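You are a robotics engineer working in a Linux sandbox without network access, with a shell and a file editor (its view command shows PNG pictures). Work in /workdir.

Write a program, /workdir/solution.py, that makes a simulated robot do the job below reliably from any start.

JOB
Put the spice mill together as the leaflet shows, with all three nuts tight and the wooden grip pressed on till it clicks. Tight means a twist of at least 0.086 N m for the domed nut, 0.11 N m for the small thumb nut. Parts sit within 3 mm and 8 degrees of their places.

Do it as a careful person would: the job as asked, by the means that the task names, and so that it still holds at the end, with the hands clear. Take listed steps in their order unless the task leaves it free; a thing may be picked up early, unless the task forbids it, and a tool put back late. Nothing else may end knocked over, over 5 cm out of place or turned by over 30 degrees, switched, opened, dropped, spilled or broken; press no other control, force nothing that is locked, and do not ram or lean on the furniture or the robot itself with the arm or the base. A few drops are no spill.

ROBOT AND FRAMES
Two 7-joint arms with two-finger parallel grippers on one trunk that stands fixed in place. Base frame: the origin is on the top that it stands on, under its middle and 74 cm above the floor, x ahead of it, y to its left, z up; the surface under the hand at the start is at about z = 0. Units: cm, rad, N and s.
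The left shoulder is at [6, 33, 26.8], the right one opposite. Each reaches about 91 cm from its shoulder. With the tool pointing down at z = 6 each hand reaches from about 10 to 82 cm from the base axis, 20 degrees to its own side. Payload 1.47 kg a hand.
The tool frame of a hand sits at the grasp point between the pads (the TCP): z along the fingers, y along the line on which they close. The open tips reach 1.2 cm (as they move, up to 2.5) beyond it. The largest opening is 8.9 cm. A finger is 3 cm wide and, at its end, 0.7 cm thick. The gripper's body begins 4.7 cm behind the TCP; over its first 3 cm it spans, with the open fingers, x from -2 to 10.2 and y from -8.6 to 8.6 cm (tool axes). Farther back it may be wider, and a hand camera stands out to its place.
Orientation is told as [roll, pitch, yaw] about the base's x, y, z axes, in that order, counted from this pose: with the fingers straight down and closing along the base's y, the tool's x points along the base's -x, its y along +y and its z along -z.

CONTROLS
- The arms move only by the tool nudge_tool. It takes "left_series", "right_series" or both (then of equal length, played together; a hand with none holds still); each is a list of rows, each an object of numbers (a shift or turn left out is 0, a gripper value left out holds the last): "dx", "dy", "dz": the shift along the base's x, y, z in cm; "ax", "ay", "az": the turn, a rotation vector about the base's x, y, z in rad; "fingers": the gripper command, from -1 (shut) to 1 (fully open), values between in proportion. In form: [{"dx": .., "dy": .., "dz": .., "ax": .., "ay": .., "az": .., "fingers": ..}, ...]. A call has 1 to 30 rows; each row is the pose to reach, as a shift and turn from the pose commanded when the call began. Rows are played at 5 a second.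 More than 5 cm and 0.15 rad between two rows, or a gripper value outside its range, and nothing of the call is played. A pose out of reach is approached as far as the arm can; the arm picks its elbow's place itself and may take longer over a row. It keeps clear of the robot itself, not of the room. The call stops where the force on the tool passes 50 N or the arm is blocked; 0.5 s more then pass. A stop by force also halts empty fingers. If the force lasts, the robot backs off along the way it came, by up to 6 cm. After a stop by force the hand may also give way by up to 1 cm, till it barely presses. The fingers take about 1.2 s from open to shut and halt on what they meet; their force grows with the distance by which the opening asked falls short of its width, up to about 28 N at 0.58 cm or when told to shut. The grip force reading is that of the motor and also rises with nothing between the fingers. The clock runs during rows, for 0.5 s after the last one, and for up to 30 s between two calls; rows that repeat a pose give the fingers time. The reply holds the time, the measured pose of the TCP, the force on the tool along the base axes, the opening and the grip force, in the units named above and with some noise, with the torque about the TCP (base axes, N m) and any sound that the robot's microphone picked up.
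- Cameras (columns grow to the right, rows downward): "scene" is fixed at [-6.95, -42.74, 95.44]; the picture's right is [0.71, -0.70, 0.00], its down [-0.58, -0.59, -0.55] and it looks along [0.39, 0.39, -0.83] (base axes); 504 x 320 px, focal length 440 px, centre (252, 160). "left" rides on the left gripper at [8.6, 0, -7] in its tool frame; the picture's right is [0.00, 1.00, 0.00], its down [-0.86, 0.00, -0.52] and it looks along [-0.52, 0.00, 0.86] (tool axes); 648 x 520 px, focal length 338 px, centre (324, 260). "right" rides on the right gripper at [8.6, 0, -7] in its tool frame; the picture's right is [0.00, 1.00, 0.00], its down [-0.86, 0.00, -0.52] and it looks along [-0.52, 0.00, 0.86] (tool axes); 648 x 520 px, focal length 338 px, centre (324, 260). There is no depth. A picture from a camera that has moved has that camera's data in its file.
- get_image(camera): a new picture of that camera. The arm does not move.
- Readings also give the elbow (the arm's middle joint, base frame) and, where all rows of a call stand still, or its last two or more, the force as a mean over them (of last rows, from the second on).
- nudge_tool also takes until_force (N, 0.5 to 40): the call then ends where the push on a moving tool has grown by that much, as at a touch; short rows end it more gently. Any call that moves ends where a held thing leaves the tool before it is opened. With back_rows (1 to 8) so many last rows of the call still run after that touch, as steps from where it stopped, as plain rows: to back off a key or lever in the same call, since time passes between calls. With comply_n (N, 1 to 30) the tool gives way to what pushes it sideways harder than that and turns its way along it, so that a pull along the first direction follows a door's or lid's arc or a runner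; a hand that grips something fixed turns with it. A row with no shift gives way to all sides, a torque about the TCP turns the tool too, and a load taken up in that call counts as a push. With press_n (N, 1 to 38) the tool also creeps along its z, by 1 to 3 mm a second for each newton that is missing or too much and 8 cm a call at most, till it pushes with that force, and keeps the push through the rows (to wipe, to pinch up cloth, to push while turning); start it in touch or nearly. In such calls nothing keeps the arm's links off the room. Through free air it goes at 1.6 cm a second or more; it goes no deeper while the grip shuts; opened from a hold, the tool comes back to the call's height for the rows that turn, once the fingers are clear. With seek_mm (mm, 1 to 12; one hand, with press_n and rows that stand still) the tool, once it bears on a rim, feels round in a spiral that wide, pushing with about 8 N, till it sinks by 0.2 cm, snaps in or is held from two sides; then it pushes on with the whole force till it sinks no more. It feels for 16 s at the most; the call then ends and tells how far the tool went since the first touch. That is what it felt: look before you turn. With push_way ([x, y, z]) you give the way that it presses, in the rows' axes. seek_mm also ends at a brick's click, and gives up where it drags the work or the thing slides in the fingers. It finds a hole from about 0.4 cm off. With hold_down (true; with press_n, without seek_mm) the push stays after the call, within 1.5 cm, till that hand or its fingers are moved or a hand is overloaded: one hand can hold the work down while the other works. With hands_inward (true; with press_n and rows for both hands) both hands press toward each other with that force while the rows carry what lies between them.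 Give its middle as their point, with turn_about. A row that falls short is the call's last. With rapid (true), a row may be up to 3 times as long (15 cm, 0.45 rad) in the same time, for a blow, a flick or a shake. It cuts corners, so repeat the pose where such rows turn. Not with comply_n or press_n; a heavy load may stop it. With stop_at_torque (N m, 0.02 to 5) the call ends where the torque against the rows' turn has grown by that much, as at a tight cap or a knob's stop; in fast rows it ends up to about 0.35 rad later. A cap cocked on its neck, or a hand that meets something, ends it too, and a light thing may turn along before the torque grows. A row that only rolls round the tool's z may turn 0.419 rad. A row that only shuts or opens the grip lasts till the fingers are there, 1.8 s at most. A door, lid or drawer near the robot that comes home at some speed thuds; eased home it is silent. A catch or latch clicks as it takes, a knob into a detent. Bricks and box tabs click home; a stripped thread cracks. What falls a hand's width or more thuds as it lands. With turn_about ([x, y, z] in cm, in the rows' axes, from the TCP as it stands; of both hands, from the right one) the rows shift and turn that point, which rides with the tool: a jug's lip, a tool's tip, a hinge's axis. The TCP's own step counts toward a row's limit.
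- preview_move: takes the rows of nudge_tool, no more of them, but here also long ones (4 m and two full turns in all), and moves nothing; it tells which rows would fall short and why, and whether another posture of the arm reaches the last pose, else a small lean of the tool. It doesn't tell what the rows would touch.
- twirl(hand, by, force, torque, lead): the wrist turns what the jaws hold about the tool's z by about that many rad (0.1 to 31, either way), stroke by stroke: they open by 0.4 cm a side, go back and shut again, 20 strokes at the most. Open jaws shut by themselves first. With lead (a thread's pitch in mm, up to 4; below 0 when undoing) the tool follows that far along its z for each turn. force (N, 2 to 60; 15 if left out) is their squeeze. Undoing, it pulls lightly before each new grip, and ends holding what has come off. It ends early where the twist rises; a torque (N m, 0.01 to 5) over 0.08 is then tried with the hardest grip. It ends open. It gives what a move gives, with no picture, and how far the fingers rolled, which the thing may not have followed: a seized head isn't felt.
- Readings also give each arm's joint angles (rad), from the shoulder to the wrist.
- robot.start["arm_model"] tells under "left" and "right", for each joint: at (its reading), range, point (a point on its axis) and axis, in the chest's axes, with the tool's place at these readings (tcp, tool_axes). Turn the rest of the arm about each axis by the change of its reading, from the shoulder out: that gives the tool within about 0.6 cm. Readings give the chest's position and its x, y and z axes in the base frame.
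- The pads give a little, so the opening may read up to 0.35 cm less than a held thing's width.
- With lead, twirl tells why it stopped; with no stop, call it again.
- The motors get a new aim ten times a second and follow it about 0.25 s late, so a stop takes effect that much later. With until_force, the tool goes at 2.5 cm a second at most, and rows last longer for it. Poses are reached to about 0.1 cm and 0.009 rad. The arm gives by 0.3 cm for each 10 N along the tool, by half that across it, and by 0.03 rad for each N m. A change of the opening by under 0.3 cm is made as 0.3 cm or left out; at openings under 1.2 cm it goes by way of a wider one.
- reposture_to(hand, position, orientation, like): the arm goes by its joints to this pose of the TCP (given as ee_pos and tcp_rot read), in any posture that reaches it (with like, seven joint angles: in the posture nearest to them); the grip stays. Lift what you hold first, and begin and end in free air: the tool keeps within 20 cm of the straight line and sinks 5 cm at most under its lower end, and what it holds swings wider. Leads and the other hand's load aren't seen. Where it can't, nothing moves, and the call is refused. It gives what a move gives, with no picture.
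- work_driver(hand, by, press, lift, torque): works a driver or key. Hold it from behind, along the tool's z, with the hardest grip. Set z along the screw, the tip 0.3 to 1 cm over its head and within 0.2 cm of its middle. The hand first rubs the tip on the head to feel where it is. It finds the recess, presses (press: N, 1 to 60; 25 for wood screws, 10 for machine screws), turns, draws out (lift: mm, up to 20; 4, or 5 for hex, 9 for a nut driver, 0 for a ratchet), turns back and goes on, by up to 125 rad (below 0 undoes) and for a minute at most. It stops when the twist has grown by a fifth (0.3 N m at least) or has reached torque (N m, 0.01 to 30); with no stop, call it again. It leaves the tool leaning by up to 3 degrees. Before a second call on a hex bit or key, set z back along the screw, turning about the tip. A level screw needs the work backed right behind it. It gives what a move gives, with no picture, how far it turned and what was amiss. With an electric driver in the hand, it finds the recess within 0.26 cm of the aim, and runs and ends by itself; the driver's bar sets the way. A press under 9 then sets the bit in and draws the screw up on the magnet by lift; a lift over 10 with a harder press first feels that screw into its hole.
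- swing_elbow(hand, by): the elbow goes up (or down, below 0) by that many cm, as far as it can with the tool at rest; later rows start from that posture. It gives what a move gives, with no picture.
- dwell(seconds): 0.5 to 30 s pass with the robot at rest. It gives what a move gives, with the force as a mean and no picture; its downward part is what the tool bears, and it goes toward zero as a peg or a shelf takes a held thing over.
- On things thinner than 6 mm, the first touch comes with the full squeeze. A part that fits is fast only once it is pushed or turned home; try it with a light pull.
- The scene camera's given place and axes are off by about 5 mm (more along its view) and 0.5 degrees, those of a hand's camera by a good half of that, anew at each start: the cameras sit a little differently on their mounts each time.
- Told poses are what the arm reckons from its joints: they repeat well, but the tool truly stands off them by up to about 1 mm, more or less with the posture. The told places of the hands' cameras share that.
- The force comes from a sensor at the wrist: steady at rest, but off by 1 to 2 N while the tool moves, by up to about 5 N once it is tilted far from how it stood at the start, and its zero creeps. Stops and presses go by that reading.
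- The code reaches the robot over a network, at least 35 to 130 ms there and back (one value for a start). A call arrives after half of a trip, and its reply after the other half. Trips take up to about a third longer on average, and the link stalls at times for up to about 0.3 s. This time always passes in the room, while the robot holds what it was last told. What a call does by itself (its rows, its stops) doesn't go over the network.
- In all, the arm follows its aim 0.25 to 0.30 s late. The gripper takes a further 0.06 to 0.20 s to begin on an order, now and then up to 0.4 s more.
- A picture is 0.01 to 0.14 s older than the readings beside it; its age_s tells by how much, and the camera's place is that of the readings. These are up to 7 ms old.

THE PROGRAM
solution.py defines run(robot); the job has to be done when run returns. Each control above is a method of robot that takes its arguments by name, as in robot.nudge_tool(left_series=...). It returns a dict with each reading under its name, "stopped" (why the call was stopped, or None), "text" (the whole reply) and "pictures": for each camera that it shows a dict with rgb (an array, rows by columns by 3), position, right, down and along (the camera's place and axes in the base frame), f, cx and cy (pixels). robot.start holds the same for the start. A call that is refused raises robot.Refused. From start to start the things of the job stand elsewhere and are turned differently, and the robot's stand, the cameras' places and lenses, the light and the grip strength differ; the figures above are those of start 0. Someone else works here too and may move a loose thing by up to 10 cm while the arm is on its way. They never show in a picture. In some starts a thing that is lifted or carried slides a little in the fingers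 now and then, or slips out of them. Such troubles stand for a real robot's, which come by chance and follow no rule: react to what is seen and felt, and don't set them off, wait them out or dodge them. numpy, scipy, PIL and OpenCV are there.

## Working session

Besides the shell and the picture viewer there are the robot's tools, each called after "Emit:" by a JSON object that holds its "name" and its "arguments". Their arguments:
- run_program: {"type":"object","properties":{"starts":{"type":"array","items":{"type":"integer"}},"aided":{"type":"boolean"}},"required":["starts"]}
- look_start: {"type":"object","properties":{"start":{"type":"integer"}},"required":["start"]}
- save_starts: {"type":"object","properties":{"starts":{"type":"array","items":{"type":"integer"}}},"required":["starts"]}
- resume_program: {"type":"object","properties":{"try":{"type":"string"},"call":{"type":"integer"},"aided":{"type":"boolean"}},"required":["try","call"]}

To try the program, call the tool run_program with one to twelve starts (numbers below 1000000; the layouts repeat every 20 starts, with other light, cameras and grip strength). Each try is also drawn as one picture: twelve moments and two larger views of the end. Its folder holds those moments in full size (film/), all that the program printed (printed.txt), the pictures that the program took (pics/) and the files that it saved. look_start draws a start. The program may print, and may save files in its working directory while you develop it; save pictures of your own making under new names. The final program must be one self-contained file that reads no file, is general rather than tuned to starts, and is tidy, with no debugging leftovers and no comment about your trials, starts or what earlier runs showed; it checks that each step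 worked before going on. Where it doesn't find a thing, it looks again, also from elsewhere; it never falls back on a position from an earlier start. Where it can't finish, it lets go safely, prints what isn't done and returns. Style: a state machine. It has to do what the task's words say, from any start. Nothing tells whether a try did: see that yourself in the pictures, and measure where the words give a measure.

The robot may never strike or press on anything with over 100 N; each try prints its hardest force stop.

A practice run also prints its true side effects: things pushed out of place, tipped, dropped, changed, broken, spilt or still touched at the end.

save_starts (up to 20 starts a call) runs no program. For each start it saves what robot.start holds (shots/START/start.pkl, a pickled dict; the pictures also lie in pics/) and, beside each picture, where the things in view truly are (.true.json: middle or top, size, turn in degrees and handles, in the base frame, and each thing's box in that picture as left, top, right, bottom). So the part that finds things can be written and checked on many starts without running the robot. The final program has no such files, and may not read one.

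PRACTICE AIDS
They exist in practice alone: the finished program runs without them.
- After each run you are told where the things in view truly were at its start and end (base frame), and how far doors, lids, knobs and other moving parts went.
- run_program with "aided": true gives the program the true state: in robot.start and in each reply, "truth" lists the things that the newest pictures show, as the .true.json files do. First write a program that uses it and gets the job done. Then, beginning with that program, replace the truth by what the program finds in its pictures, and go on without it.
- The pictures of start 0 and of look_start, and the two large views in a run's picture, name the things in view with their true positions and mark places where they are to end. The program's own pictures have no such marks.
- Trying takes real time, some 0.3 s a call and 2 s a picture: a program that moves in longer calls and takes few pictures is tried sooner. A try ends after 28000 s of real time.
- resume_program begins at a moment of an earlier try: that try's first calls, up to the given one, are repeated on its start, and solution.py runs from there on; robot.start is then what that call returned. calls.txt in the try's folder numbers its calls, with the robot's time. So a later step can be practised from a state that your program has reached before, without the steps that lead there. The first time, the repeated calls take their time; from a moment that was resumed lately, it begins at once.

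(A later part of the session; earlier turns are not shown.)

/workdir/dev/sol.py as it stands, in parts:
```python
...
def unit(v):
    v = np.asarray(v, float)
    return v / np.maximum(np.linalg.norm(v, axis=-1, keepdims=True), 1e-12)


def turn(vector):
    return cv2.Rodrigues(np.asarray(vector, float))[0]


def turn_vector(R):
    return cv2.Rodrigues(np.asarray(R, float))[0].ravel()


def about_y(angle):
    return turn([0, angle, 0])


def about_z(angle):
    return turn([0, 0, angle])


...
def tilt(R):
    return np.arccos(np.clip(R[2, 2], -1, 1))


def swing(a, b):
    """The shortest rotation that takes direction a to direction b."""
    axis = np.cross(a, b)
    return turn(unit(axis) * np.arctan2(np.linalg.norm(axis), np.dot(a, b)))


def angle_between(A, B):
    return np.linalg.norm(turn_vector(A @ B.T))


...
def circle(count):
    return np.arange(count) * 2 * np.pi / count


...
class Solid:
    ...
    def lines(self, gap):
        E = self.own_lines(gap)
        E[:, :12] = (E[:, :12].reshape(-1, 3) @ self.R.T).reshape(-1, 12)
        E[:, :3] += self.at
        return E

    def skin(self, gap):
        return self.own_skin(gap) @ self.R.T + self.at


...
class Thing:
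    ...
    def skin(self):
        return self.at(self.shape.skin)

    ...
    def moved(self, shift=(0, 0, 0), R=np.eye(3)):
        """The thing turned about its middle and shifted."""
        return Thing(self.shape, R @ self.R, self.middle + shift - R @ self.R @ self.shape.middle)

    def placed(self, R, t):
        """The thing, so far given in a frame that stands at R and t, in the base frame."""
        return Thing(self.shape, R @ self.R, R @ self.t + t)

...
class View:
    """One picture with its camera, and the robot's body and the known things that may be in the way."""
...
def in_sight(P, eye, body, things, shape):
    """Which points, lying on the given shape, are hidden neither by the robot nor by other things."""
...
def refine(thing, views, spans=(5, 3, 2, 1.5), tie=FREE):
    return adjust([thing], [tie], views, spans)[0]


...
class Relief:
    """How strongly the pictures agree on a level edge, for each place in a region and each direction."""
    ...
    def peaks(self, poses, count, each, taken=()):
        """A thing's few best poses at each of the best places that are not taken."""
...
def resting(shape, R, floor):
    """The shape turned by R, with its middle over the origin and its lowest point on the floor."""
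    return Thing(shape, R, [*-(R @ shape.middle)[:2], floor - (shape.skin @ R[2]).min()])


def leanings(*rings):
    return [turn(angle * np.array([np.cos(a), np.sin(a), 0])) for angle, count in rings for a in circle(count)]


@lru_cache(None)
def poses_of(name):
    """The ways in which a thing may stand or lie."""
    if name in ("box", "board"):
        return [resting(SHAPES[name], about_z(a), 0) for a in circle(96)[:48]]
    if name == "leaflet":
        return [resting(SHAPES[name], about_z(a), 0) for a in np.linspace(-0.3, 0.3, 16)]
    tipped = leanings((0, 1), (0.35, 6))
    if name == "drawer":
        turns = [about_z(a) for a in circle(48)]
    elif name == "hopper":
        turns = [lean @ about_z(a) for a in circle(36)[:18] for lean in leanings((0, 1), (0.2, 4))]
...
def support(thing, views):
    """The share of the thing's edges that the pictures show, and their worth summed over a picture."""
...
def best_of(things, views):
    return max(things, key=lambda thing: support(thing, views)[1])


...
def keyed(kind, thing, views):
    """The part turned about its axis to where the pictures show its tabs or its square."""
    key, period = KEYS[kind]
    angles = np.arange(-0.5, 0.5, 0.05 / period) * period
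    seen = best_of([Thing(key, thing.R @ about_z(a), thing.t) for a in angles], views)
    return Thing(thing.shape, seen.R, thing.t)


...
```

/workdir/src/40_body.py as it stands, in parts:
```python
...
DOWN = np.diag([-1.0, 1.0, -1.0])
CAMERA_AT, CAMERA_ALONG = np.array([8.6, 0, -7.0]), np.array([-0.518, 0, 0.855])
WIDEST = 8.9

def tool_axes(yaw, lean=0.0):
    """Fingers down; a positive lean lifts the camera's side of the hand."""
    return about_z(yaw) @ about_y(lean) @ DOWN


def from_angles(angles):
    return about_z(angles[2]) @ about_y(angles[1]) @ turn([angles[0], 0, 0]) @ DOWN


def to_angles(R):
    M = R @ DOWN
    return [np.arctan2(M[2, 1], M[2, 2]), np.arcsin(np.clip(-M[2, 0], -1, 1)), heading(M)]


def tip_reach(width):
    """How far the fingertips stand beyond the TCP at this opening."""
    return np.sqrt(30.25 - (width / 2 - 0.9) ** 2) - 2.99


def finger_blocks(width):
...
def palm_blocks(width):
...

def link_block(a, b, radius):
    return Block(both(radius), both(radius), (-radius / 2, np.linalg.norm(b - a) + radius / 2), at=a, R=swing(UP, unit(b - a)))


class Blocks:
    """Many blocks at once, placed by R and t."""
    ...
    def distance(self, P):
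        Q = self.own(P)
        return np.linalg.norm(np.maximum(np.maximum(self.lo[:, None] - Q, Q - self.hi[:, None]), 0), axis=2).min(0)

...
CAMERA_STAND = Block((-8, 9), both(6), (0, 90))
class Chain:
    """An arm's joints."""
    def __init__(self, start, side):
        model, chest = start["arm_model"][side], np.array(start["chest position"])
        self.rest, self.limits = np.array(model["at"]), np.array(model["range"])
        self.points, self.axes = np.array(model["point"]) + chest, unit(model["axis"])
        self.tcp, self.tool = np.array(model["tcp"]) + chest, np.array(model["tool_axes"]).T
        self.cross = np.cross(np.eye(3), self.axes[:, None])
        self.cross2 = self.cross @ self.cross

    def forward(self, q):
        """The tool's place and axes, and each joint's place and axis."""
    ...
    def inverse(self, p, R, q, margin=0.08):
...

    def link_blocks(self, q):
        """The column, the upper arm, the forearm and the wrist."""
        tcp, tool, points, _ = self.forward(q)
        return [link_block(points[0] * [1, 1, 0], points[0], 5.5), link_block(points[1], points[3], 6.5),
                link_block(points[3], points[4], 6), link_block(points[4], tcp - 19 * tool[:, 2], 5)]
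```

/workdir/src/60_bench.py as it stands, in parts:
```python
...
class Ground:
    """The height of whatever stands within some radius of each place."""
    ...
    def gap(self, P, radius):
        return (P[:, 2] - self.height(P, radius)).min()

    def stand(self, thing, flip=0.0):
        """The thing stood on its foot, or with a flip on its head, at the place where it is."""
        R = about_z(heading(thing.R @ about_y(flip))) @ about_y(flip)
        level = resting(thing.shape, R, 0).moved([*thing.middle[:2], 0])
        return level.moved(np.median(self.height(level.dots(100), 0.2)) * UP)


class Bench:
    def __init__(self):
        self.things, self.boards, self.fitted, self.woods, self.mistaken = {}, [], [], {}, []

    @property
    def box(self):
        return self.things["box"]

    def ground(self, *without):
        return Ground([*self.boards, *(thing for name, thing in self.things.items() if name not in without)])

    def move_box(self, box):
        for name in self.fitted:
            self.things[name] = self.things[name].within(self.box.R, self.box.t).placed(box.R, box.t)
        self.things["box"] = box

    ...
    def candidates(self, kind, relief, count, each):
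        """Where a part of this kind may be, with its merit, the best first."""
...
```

```bash
cd /workdir && python - <<'E'
p='src/60_bench.py'; s=open(p).read()
s=s.rstrip('\n')+'''

    def locate(self, name, views):
        """Measures a part in close pictures of the place where it is thought to be, or forgets it."""
        kind, guess = KIND[name], self.things.pop(name)
        ground, reach = self.ground(), guess.shape.radius + 4

        def merit(thing):
            return self.merit(kind, thing, views, ground)

        found = self.candidates(kind, Relief(views, guess.middle[:2] - reach, guess.middle[:2] + reach, 0.15), 2, 6)
        thing = max([refine(guess, views), *(thing for _, thing in found)], key=merit)
        for angle in (0.3, 0.12):
            turns = [*leanings((0, 1), (angle, 4)), turn(np.pi * thing.R[:, 0])]
            thing = max((refine(thing.moved(R=R), views) for R in turns), key=merit)
        if kind in SAME_WAY_UP and thing.R[2, 2] < 0:
            thing = thing.moved(R=turn(np.pi * thing.R[:, 0]))
        if abs(thing.R[2, 2]) > np.cos(0.25):
            level = refine(ground.stand(thing, np.pi * (thing.R[2, 2] < 0)), views, tie=LEVEL)
            if merit(level) > 0.92 * merit(thing):
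                thing = level
        if merit(thing) < 0.55:
            self.mistaken.append(guess)
            return False
        self.things[name] = keyed(kind, thing, views) if kind in KEYS else thing
        return True

    def follow_box(self, views):
        """Measures the box anew and tells how far it has moved."""
        old = self.things.pop("box")
        box = refine(old, views, (8, 5, 3, 2, 1.5), LEVEL)
        if support(box, views)[0] < 0.45:
            places = Relief(views, old.t[:2] - 25, old.t[:2] + 25, 0.4).peaks(poses_of("box"), 3, 2)
            box = best_of([box, *(refine(pose, views, (8, 5, 3, 2, 1.5), LEVEL) for poses in places for pose in poses)], views)
            if box.R[:, 0] @ old.R[:, 0] < 0:
                box = box.moved(R=about_z(np.pi))
        self.things["box"] = old
        self.move_box(box)
        return distance(box.t, old.t) + 9 * angle_between(box.R, old.R)


'''
open(p,'w').write(s)

p='src/40_body.py'; s=open(p).read()
s=s.replace('''CAMERA_AT, CAMERA_ALONG = np.array([8.6, 0, -7.0]), np.array([-0.518, 0, 0.855])
''','''CAMERA_AT = np.array([8.6, 0, -7.0])
SIGHT = 0.42  # a hand's camera sees freely past the fingers at this angle to them
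''')
s=s.replace('''def tip_reach(width):''','''def camera_pose(target, span, bearing, slant, upright):
    """The tool's pose for looking at a point from this bearing, with the camera over or under the fingers."""
    R = tool_axes(bearing, SIGHT + slant) if upright else tool_axes(bearing + np.pi, SIGHT - slant)
    return target - R @ (CAMERA_AT + span * np.array([-np.sin(SIGHT), 0, np.cos(SIGHT)])), R


def tip_reach(width):''')
s=s.replace('''def link_block(''','''@lru_cache(None)
def finger_dots(width):
    return np.vstack([block.lines(0.45)[:, :3] for block in finger_blocks(width)])


@lru_cache(None)
def palm_dots(width):
    return np.vstack([block.lines(1.2)[:, :3] for block in palm_blocks(width)] + [palm_blocks(width)[0].skin(1.2)])


def link_block(''')
s=s.replace('''        self.cross = np.cross''','''        self.sense = -np.sign(self.axes[0, 2])
        self.cross = np.cross''').replace("self.sense = -np.sign","self.sense = np.sign")
s=s.replace('''    def link_blocks(self, q):''','''    def postures(self, p, R):
        """Joint angles for a pose, with the elbow high and with it to either side."""
        wrist = p - 22 * R[:, 2] - self.points[0]
        for sway in (0, -0.6, 0.6):
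            q = np.array([self.sense * np.arctan2(wrist[1], wrist[0]) - 0.8 * sway, -0.4, sway, 2.3, 0, 1.0, 0])
            _, tool, _, axes = self.forward(q)
            q[6] = np.clip(turn_vector(swing(R[:, 2], tool[:, 2]) @ R @ tool.T) @ axes[6], -2.9, 2.9)
            q = self.inverse(p, R, q)
            if q is not None:
                yield q

    @staticmethod
    def strain(q):
        return 0.3 * abs(q[2]) + 0.15 * abs(q[4]) + 2 * max(0, abs(q[6]) - 2.55) + max(0, 0.5 - q[5]) + 2 * max(0, q[3] - 2.7)

    def link_blocks(self, q):''')
open(p,'w').write(s)
E
cat > src/70_hands.py <<'E'
# ---------------------------------------------------------------- moving the arms

SHUT = 0.0
MOST_CALLS = 2500


class Trouble(Exception):
    """A move was refused, stopped or fell short."""


class Dropped(Trouble):
    """The part is no longer between the fingers."""


class Exhausted(Exception):
    """There is no use in trying on."""


@dataclass
class Load:
    name: str
    width: float
    thing: Thing  # in the tool's frame


class Rig:
    def __init__(self, robot, bench):
        self.robot, self.bench, self.reply, self.calls = robot, bench, robot.start, 0
        self.hands = [Hand(self, side) for side in ("left", "right")]
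        self.hands[0].other, self.hands[1].other = self.hands[::-1]

    def call(self, control, **arguments):
        self.calls += 1
        try:
            self.reply = getattr(self.robot, control)(**arguments)
        except self.robot.Refused as refusal:
            raise Trouble(f"refused: {refusal}") from None
        for hand in self.hands:
            hand.read()
        return self.reply["stopped"]


class Hand:
    def __init__(self, rig, side):
        self.rig, self.bench, self.side, self.chain = rig, rig.bench, side, Chain(rig.robot.start, side)
        self.sign = 1 if side == "left" else -1
        self.mount, self.load, self.other = np.zeros(6), None, None
        self.home = np.array([20, 55 * self.sign, 32]), tool_axes(-2.15 * self.sign)
        self.home_q = next(self.chain.postures(*self.home))
        self.read()

    def read(self):
        def reading(key):
            return np.array(self.rig.reply[f"{self.side}_{key}"], float)

        self.p, self.R, self.q = reading("ee_pos"), from_angles(reading("tcp_rot")), reading("joint angles")
        self.width, self.force, self.torque = float(reading("grip_width")), reading("ft_force"), reading("ft_torque")
        if self.load:
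            self.bench.things[self.load.name] = self.load.thing.placed(self.R, self.p)

    def pose_for(self, thing):
        """The tool's pose that brings the held part to this pose."""
        R = thing.R @ self.load.thing.R.T
        return thing.t - R @ self.load.thing.t, R

    def blocks(self, q=None):
        p, R = (self.p, self.R) if q is None else self.chain.forward(q)[:2]
        return [Blocks(finger_blocks(self.width) + palm_blocks(self.width), R, p),
                Blocks(self.chain.link_blocks(self.q if q is None else q))]

    def picture(self):
        picture = self.rig.robot.get_image(camera=self.side)["pictures"][self.side]
        own = [Blocks(finger_blocks(self.width) + palm_blocks(self.width)[-4:], self.R, self.p, 0.06),
               Blocks(self.chain.link_blocks(self.q)[:2])]
        return View(picture, self.side, self.mount, own + self.other.blocks(), self.bench.things)

    def fits(self, q, ground, obstacles, margin=1.5):
        """Whether the arm keeps clear of the things, of itself and of the obstacles in this posture."""
        p, R, joints, _ = self.chain.forward(q)
        palm = palm_dots(4.0)[::3] @ R.T + p
        limb = np.r_[np.linspace(joints[3], joints[4], 7), np.linspace(joints[4], p - 19 * R[:, 2], 4)]
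        return (ground.gap(limb, 6) > 5.5 and Blocks(self.chain.link_blocks(q)[:2]).distance(palm).min() > 0.5
                and all(blocks.distance(palm).min() > margin and blocks.distance(limb).min() > margin + 4.5
                        for blocks in [Blocks([CAMERA_STAND]), *obstacles]))

    def reach(self, p, R, ground, obstacles, sweep=0.0, margin=1.5):
        """A posture for the pose from which the wrist can still turn clockwise by `sweep`, or None."""
        for q in self.chain.postures(p, R):
            if abs(q[6] - sweep * self.chain.forward(q)[3][6, 2]) < 2.98 and self.fits(q, ground, obstacles, margin):
                return q
        return None

    def route(self, p, R, q):
        """How high to rise before and after the swing to a pose so that it is free, with the posture after it."""
        ground, obstacles = self.bench.ground(*[self.load.name] if self.load else []), self.other.blocks()
        width = round(self.width, 1)
        dots = np.vstack([finger_dots(width)[::5], palm_dots(width)[::2], *[self.load.thing.dots(100)] * bool(self.load)]
                         if self.load else [finger_dots(width)[::5], palm_dots(width)[::2]])

        def free(q):
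            tcp, tool, _, _ = self.chain.forward(q)
            return ground.gap(dots @ tool.T + tcp, 2.5) > 2.5 and self.fits(q, ground, obstacles, 0.5)

        for height in (0, 16, 22, 28, 34, 40, 46):
            start, end = (np.array([*point[:2], max(point[2], height)]) for point in (self.p, p))
            first, last = self.chain.inverse(start, self.R, self.q, 0), self.chain.inverse(end, R, q)
            if first is not None and last is not None and all(map(free, np.linspace(first, last, 20))):
                return start, end, last
        return None

    def travel(self, p, R, q):
        start, end, q = self.route(p, R, q) or (*(np.array([*point[:2], max(point[2], 32)]) for point in (self.p, p)), q)
        if start[2] > self.p[2] + 0.1:
            self.move(start)
        self.repose(end, R, q)
        if end[2] > p[2] + 0.1:
            self.move(p, R)

    def repose(self, p, R, q):
        stopped = self.rig.call("reposture_to", hand=self.side, position=[float(x) for x in p],
                                orientation=[float(x) for x in to_angles(R)], like=[float(x) for x in q])
        self.mind_load()
        if stopped or distance(self.p, p) > 1:
            raise Trouble(f"the {self.side} arm did not get there: {stopped}")

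    def park(self):
        if distance(self.p, self.home[0]) > 1 or angle_between(self.R, self.home[1]) > 0.1:
            self.travel(*self.home, self.home_q)

    def mind_load(self):
        if self.load and self.width < self.load.width * 0.5:
            name, self.load = self.load.name, None
            raise Dropped(f"the {name} slipped out")

    def play(self, poses, **options):
        """Plays poses, each with an opening or without, and tells whether the call was stopped."""
        rows = []
        for p, R, *opening in poses:
            row = dict(zip(("dx", "dy", "dz", "ax", "ay", "az"), [*(p - self.p), *turn_vector(R @ self.R.T)]))
            row.update({"fingers": np.clip(2 * width / WIDEST - 1, -1, 1) for width in opening})
            rows.append({key: float(value) for key, value in row.items()})
        stopped = self.rig.call("nudge_tool", **{f"{self.side}_series": rows}, **options)
        self.mind_load()
        if "out of reach" in self.rig.reply["text"]:
            raise Trouble(f"the {self.side} arm fell short")
        return bool(stopped)

    def grip(self, width):
        self.play([(self.p, self.R, width)] * 2)

    def let_go(self, width):
        self.load = None
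        self.grip(width)

    def line(self, p, R, step):
        swivel = turn_vector(R @ self.R.T)
        count = int(max(distance(p, self.p) / step, np.linalg.norm(swivel) / 0.12)) + 1
        return [(self.p + (p - self.p) * s, turn(swivel * s) @ self.R) for s in np.arange(1, count + 1) / count]

    def move(self, p, R=None, step=2.5):
        """A straight move through free air."""
        R = self.R if R is None else R
        poses = self.line(p, R, step) + [(p, R)] * 2
        for k in range(0, len(poses), 30):
            if self.play(poses[k:k + 30]):
                raise Trouble(f"the {self.side} hand was stopped: {self.rig.reply['stopped']}")
        if distance(self.p, p) > 0.6:
            raise Trouble(f"the {self.side} arm fell short")

    def settle(self, p, R):
        """A straight move that is corrected until the pose is met closely."""
        self.move(p, R, 1.0)
        for _ in range(2):
            if distance(self.p, p) > 0.04 or angle_between(self.R, R) > 0.005:
                self.move(p, R)

    def feel(self, p, force=3.0, step=0.15):
        """A straight move that ends at a touch; tells how much of the way is left."""
        way = unit(p - self.p)
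        for _ in range(int(distance(p, self.p) / step / 28) + 1):
            if self.play(self.line(p, self.R, step)[:30], until_force=force):
                break
        return (p - self.p) @ way

    def vantage(self, marks, shape, eyes, spans, slants, obstacles=()):
        """The pose and posture for the best look at some points, from another side than the other eyes."""
        target, ground, body = marks.mean(0), self.bench.ground(), self.other.blocks()
        options = []
        for span, slant, bearing, upright in product(spans, slants, circle(18), (False, True)):
            p, R = camera_pose(target, span, bearing, slant, upright)
            alike = [1 - abs(np.sin(bearing - np.arctan2(*(eye - target)[1::-1]))) for eye in eyes]
            cost = 2 * max(alike, default=0) + 0.04 * span + 0.4 * abs(slant - slants[0]) + 0.5 * (1 + R[2, 2])
            options.append((cost + 0.04 * angle_between(R, self.R), p, R))
        good = []
        for cost, p, R in sorted(options, key=lambda option: option[0]):
            bound = min((option[0] for option in good), default=np.inf)
            if cost > bound:
                break
            if ground.gap(np.r_[finger_dots(0.5)[::5], palm_dots(0.5)[::2]] @ R.T + p, 2.5) < 2.5:
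                continue
            eye = p + R @ CAMERA_AT
            cost += 4 * np.mean(~in_sight(marks + 0.7 * unit(eye - marks), eye, body, self.bench.things, shape))
            q = self.reach(p, R, ground, [*body, *obstacles], margin=2.5) if cost < bound else None
            if q is not None and cost + self.chain.strain(q) < bound and self.route(p, R, q):
                good.append((cost + self.chain.strain(q), p, R, q))
        if not good:
            raise Trouble(f"the {self.side} hand finds no place to look from")
        return good[-1][1:]


E
python - <<'E'
p='/workdir/src/70_hands.py'; s=open(p).read()
s=s.replace('''        dots = np.vstack([finger_dots(width)[::5], palm_dots(width)[::2], *[self.load.thing.dots(100)] * bool(self.load)]
                         if self.load else [finger_dots(width)[::5], palm_dots(width)[::2]])
''','''        dots = np.vstack([finger_dots(width)[::5], palm_dots(width)[::2], *([self.load.thing.dots(100)] if self.load else [])])
''').replace("self.bench.ground(*[self.load.name] if self.load else [])","self.bench.ground(self.load and self.load.name)")
open(p,'w').write(s)
p='/workdir/src/60_bench.py'; s=open(p).read()
s=s.replace('''    def ground(self, *without):
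        return Ground([*self.boards, *(thing for name, thing in self.things.items() if name not in without)])
''','''    def ground(self, without=None):
        return ground_of(*self.boards, *(thing for name, thing in self.things.items() if name != without))
''').replace('''class Bench:''','''@lru_cache(2)
def ground_of(*things):
    return Ground(things)


class Bench:''')
open(p,'w').write(s)
E
cat > src/80_plans.py <<'E'
# ---------------------------------------------------------------- the leaflet's steps, and how to hold the parts for them

@dataclass(frozen=True)
class Step:
    name: str
    seat: tuple  # the part's place on its base
    guide: str  # what it is lined up with
    stages: tuple  # the heights over its seat at which it is lined up
    yaws: tuple = ()  # how it may be turned on its base; for a nut, how the hand may be turned
    drop: float = 0.0  # how far it may slide into its seat after it is let go
    lean: float = 0.55  # how far the hand may lean
    sweep: float = 0.0  # the stroke with which a nut is screwed on
    torque: float = 0.0
    base: str = "box"


QUARTER = np.pi / 2
STEPS = [
    Step("drawer", (-2.1, 0, 1.2), "box", (0,), yaws=(0,), lean=0.3),
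    Step("spindle", (0, 0, 4.9), "box", (3.2,), yaws=tuple(circle(4)), lean=0.8),
    Step("cone", (0, 0, BOX_TOP), "spindle", (11.6,), drop=1.1, lean=0.8),
    Step("ring", (0, 0, BOX_TOP), "spindle", (11.6, 2.6), yaws=tuple(circle(2)), lean=0.8),
    Step("hopper", (0, 0, 8), "spindle", (7.7, 2.1), yaws=tuple(circle(2)), lean=0),
    Step("left thumb nut", (0, STUD_Y, 8.5), "box", (1.6,), yaws=(-QUARTER, QUARTER), lean=0, sweep=2.04, torque=0.16),
    Step("right thumb nut", (0, -STUD_Y, 8.5), "box", (1.6,), yaws=(QUARTER, -QUARTER), lean=0, sweep=2.04, torque=0.16),
    Step("cover", (0, 0, 12.4), "spindle", (6.4,)),
    Step("collar", (0, 0, 15), "spindle", (3.8,), drop=0.3, lean=0.8),
    Step("crank", (0, 0, 16), "spindle", (2.8,), yaws=(-QUARTER,), drop=0.2, lean=0.8),
    Step("washer", (0, 0, 17), "spindle", (1.8,), drop=0.35),
    Step("domed nut", (0, 0, 17.3), "spindle", (1.5,), yaws=(1.2, 1.2 + QUARTER), lean=0, sweep=2.4, torque=0.14),
    Step("grip", (PIN_X, 0, 0.4), "crank", (2.6,), lean=1.1, base="crank"),
]
DRAWER_LET_GO, DRAWER_OUT = np.array([-3.6, 0, 0.13]), np.array([-10.1, 0, 0.13])


@dataclass(frozen=True)
class Band:
    """A strip at which a part can be pinched, from so many sides."""
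    width: float
    bottom: float
    top: float
    sides: tuple = tuple(circle(24))
    x: float = 0.0
    cost: float = 0.0


ACROSS = (0, np.pi)
BANDS = {
    "drawer": [Band(5.6, 1.0, 2.8, ACROSS, -2.4), Band(5.6, 1.0, 2.8, ACROSS, 1), Band(5.6, 1.0, 2.8, ACROSS, 3.8, 0.5)],
    "spindle": [Band(1.2, 9.2, 11.2), Band(1.2, 5.5, 7.5, cost=0.5)],
    "cone": [Band(3.1, 0, 0.8)],
    "ring": [Band(4.8, 0.8, 2)],
    "hopper": [Band(7.8, 4.25, 5)],
    "thumb nut": [Band(2.16, 1.1, 2)],
    "cover": [Band(2.36, 1.55, 2.6)],
    "collar": [Band(2.6, 0, 1)],
    "crank": [Band(2.2, 0, 1, ACROSS), Band(2.2, 0.55, 1, (QUARTER, -QUARTER), cost=0.8)]
             + [Band(1.6, 0, 0.52, ACROSS, x, 1.5) for x in (3, 4.7, 6.4)],
    "washer": [Band(2.3, 0, 0.3)],
    "domed nut": [Band(2.56, 0, 1.05)],
    "grip": [Band(2.56, 1.18, 2.6)],
}


@dataclass(frozen=True)
class Pinch:
    """The band's middle lies `aside` from the pads' middle and `depth` behind the tips."""
    band: Band
    lean: float
    aside: float
    depth: float
    cost: float

    def pose(self, spin, thing):
        R = thing.R @ tool_axes(spin, self.lean)
        middle = thing.at([self.band.x, 0, (self.band.bottom + self.band.top) / 2])
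        return middle - R @ [self.aside, 0, tip_reach(self.band.width) - self.depth], R


@lru_cache(None)
def pinches(band, lean):
    """The places on the pads for a band at this lean, the surest first."""
    length, found = band.top - band.bottom, []
    line = np.outer(np.linspace(-0.5, 0.5, 21) * length, tool_axes(0, lean)[2])
    for aside, depth in product((0, -0.5, 0.5, -1, 1), (-0.2, -0.05, 0.1, 0.25, 0.4, 0.6, 0.9, 1.3)):
        bite = length * np.mean((np.abs(aside + line[:, 0]) < 1.4) & (depth - line[:, 2] > 0.3 * abs(np.sin(lean))))
        if bite >= min(0.27, 0.7 * length):
            cost = band.cost + 1.3 * max(1 - bite / min(length, 0.9), 0) + 0.25 * abs(aside) + 0.1 * abs(depth - 0.6)
            found.append(Pinch(band, lean, aside, depth, cost))
    return sorted(found, key=lambda pinch: pinch.cost)


@lru_cache(None)
def suits(kind, pinch, spin):
    """Whether the gripper touches the part at the band alone."""
    part, width = Thing(SHAPES[kind], np.eye(3), np.zeros(3)), pinch.band.width
    p, R = pinch.pose(spin, part)
    P = part.dots(1500)
    return (Blocks(finger_blocks(width + 0.12), R, p).distance(P).min() > 0
            and Blocks(finger_blocks(width + 1), R, p).distance(P).min() > 0.12
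            and Blocks(palm_blocks(width), R, p).distance(P).min() > 0.5)


def way_out(R):
    """The most upward direction in which open fingers can leave a part."""
    return unit(UP - R[2, 1] * R[:, 1])


@dataclass
class Goal:
    cost: float
    thing: Thing  # a seat is given in its base's frame
    q: np.ndarray
    drop: float = 0.0


@dataclass
class Plan:
    cost: float
    hand: Hand
    pinch: Pinch
    spin: float
    opening: float
    q: np.ndarray
    goal: Goal
    to_seat: bool


class Planner:
    """Chooses the hand and the grasp that take a part to its seat, or else to a place where it can be grasped better."""

    def __init__(self, rig, step, failed):
        self.rig, self.bench, self.step, self.kind, self.failed = rig, rig.bench, step, KIND[step.name], failed
        self.ground, self.part = self.bench.ground(step.name), self.bench.things[step.name]
        self.postures, self.goals = {}, {}

    def plan(self):
        upright = tilt(self.part.R) < 0.01
        if upright or not self.step.sweep:
            plan = self.search(self.seat_goal)
            if plan:
                return plan
        for tips in ((0,), (QUARTER, -QUARTER), (np.pi,)):
            plan = self.search(lambda hand, pinch, spin: self.table_goal(hand, pinch, spin, tips), False)
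            if plan:
                return plan
        return None

    def posture(self, hand, p, R, sweep=0.0):
        key = hand.side, sweep, *np.round(p / 4), *np.round(R, 2).ravel()
        if key not in self.postures:
            self.postures[key] = hand.reach(p, R, self.ground, hand.other.blocks(hand.other.home_q), sweep)
        return self.postures[key]

    def room(self, p, R, width):
        """How much room the fingers have to their sides at a grasp, or 0."""
        fingers = np.r_[finger_dots(width), finger_dots(min(width + 0.7, WIDEST))] @ R.T + p
        if self.ground.gap(fingers, 0.2) < 0.05 or self.ground.gap(palm_dots(width + 1) @ R.T + p, 0.9) < 0.6:
            return 0
        fingers = np.vstack([fingers + way_out(R) * rise for rise in (0, 1.5, 3.5)])
        return max((room for room in (0.2, 0.5, 0.9) if self.ground.gap(fingers, room) >= 0.05), default=0)

    def search(self, goal_for, to_seat=True):
        turns, best = [], None
        for band in BANDS[self.kind]:
            for spin, lean in product(band.sides, np.arange(-12, 13) * np.pi / 12):
                R = self.part.R @ tool_axes(spin, lean)
                if R[2, 2] < -0.45 and abs(R[2, 1]) < 0.7 and not (to_seat and abs(lean) > self.step.lean):
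                    retried = sum(distance(p, self.part.middle) < 3 and angle_between(R, old) < 0.35 for p, old in self.failed)
                    turns.append((1.5 * (1 + R[2, 2]) + 0.8 * abs(R[2, 1]) + 0.15 * abs(lean) + retried, band, spin, lean))
        for turn_cost, band, spin, lean in sorted(turns, key=lambda entry: entry[0]):
            for pinch in pinches(band, lean):
                cost = turn_cost + pinch.cost
                if best and cost > best.cost - 0.1:
                    break
                p, R = pinch.pose(spin, self.part)
                room = self.room(p, R, band.width)
                if not room or not suits(self.kind, pinch, 0 if self.kind in ROUND else spin):
                    continue
                for hand in self.rig.hands:
                    q = self.posture(hand, p, R)
                    goal = None if q is None else goal_for(hand, pinch, spin)
                    if goal:
                        total = cost + {0.2: 1.0, 0.5: 0.3, 0.9: 0}[room] + hand.chain.strain(q) + goal.cost
                        if not best or total < best.cost:
                            opening = min(band.width + 0.7 + 1.5 * (room - 0.2), WIDEST)
                            best = Plan(total, hand, pinch, spin, opening, q, goal, to_seat)
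        return best

    def lift_needed(self, p, R, width):
        """By how much the opened gripper would cut into what stands there."""
        width = min(width + 0.6, WIDEST)
        return max(0.04 - self.ground.gap(finger_dots(width) @ R.T + p, 0.2), 0.2 - self.ground.gap(palm_dots(width) @ R.T + p, 0.5), 0)

    def seat_goal(self, hand, pinch, spin):
        step, base, shape = self.step, self.bench.things[self.step.base], self.part.shape
        if step.sweep and pinch.aside or step.name == "domed nut" and hand.side != "left":
            return None
        seat = step.seat + DRAWER_LET_GO * (step.name == "drawer")
        ways, options = step.yaws or circle(12), []
        for rank, way in enumerate(ways):
            thing = Thing(shape, about_z(way + step.sweep / 2 - spin * (self.kind in ROUND)), seat)
            key = hand.side, pinch, way, spin * (self.kind not in ROUND)
            if key not in self.goals:
                p, R = pinch.pose(spin, thing.placed(base.R, base.t))
                drop = 0 if step.sweep else self.lift_needed(p, R, pinch.band.width)
                q = self.posture(hand, p + UP * step.stages[0] / 2, R, step.sweep) if drop <= step.drop else None
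                self.goals[key] = drop, q
            drop, q = self.goals[key]
            if q is not None:
                options.append(Goal(0.5 * drop + hand.chain.strain(q) + 1.5 * rank * bool(step.sweep), thing, q, drop))
        return min(options, key=lambda goal: goal.cost, default=None)

    @cached_property
    def spots(self):
        """Free places on the table, the nearest to the front of the box first."""
        P = np.stack(np.meshgrid(np.arange(14, 46), np.arange(-45, 46), [0.0]), -1).reshape(-1, 3)
        cost = 0.1 * np.linalg.norm(P - (self.bench.box.t - [17, 0, 0]), axis=1)
        for room, penalty in ((1, 99), (3, 2), (5, 1)):
            cost += penalty * (self.ground.height(P, round(self.part.shape.radius) + room) > 0.1)
        spots = []
        for _ in range(3):
            spots += [P[cost.argmin()]] * bool(cost.min() < 99)
            cost[np.linalg.norm(P - P[cost.argmin()], axis=1) < 7] = 99
        return spots

    def table_goal(self, hand, pinch, spin, tips):
        for (rank, spot), tip in product(enumerate(self.spots), tips):
            if np.cos(tip + pinch.lean) < 0.45:
                continue
            options = []
            for way in circle(8):
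                key = hand.side, pinch, rank, tip, way, spin * (self.kind not in ROUND)
                if key not in self.goals:
                    thing = resting(self.part.shape, about_z(way) @ about_y(tip) @ about_z(-spin), 0).moved(spot)
                    p, R = pinch.pose(spin, thing)
                    q = None if self.lift_needed(p, R, pinch.band.width) else self.posture(hand, p, R)
                    self.goals[key] = thing.t, q
                t, q = self.goals[key]
                if q is not None:
                    thing = Thing(self.part.shape, about_z(way) @ about_y(tip) @ about_z(-spin), t)
                    options.append(Goal(hand.chain.strain(q) + 0.3 * rank + 0.3 * abs(tip + pinch.lean), thing, q))
            if options:
                return min(options, key=lambda goal: goal.cost)
        return None


E
python - <<'E'
p='/workdir/src/60_bench.py'; s=open(p).read()
s=s.replace('''        self.things[name] = keyed(kind, thing, views) if kind in KEYS else thing
        return True
''','''        if kind in ROUND:
            thing = Thing(thing.shape, about_z(np.arctan2(thing.R[1, 2], thing.R[0, 2])) @ about_y(tilt(thing.R)), thing.t)
        self.things[name] = keyed(kind, thing, views) if kind in KEYS else thing
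        return True
''')
open(p,'w').write(s)
E
```

```text
(no output)
```

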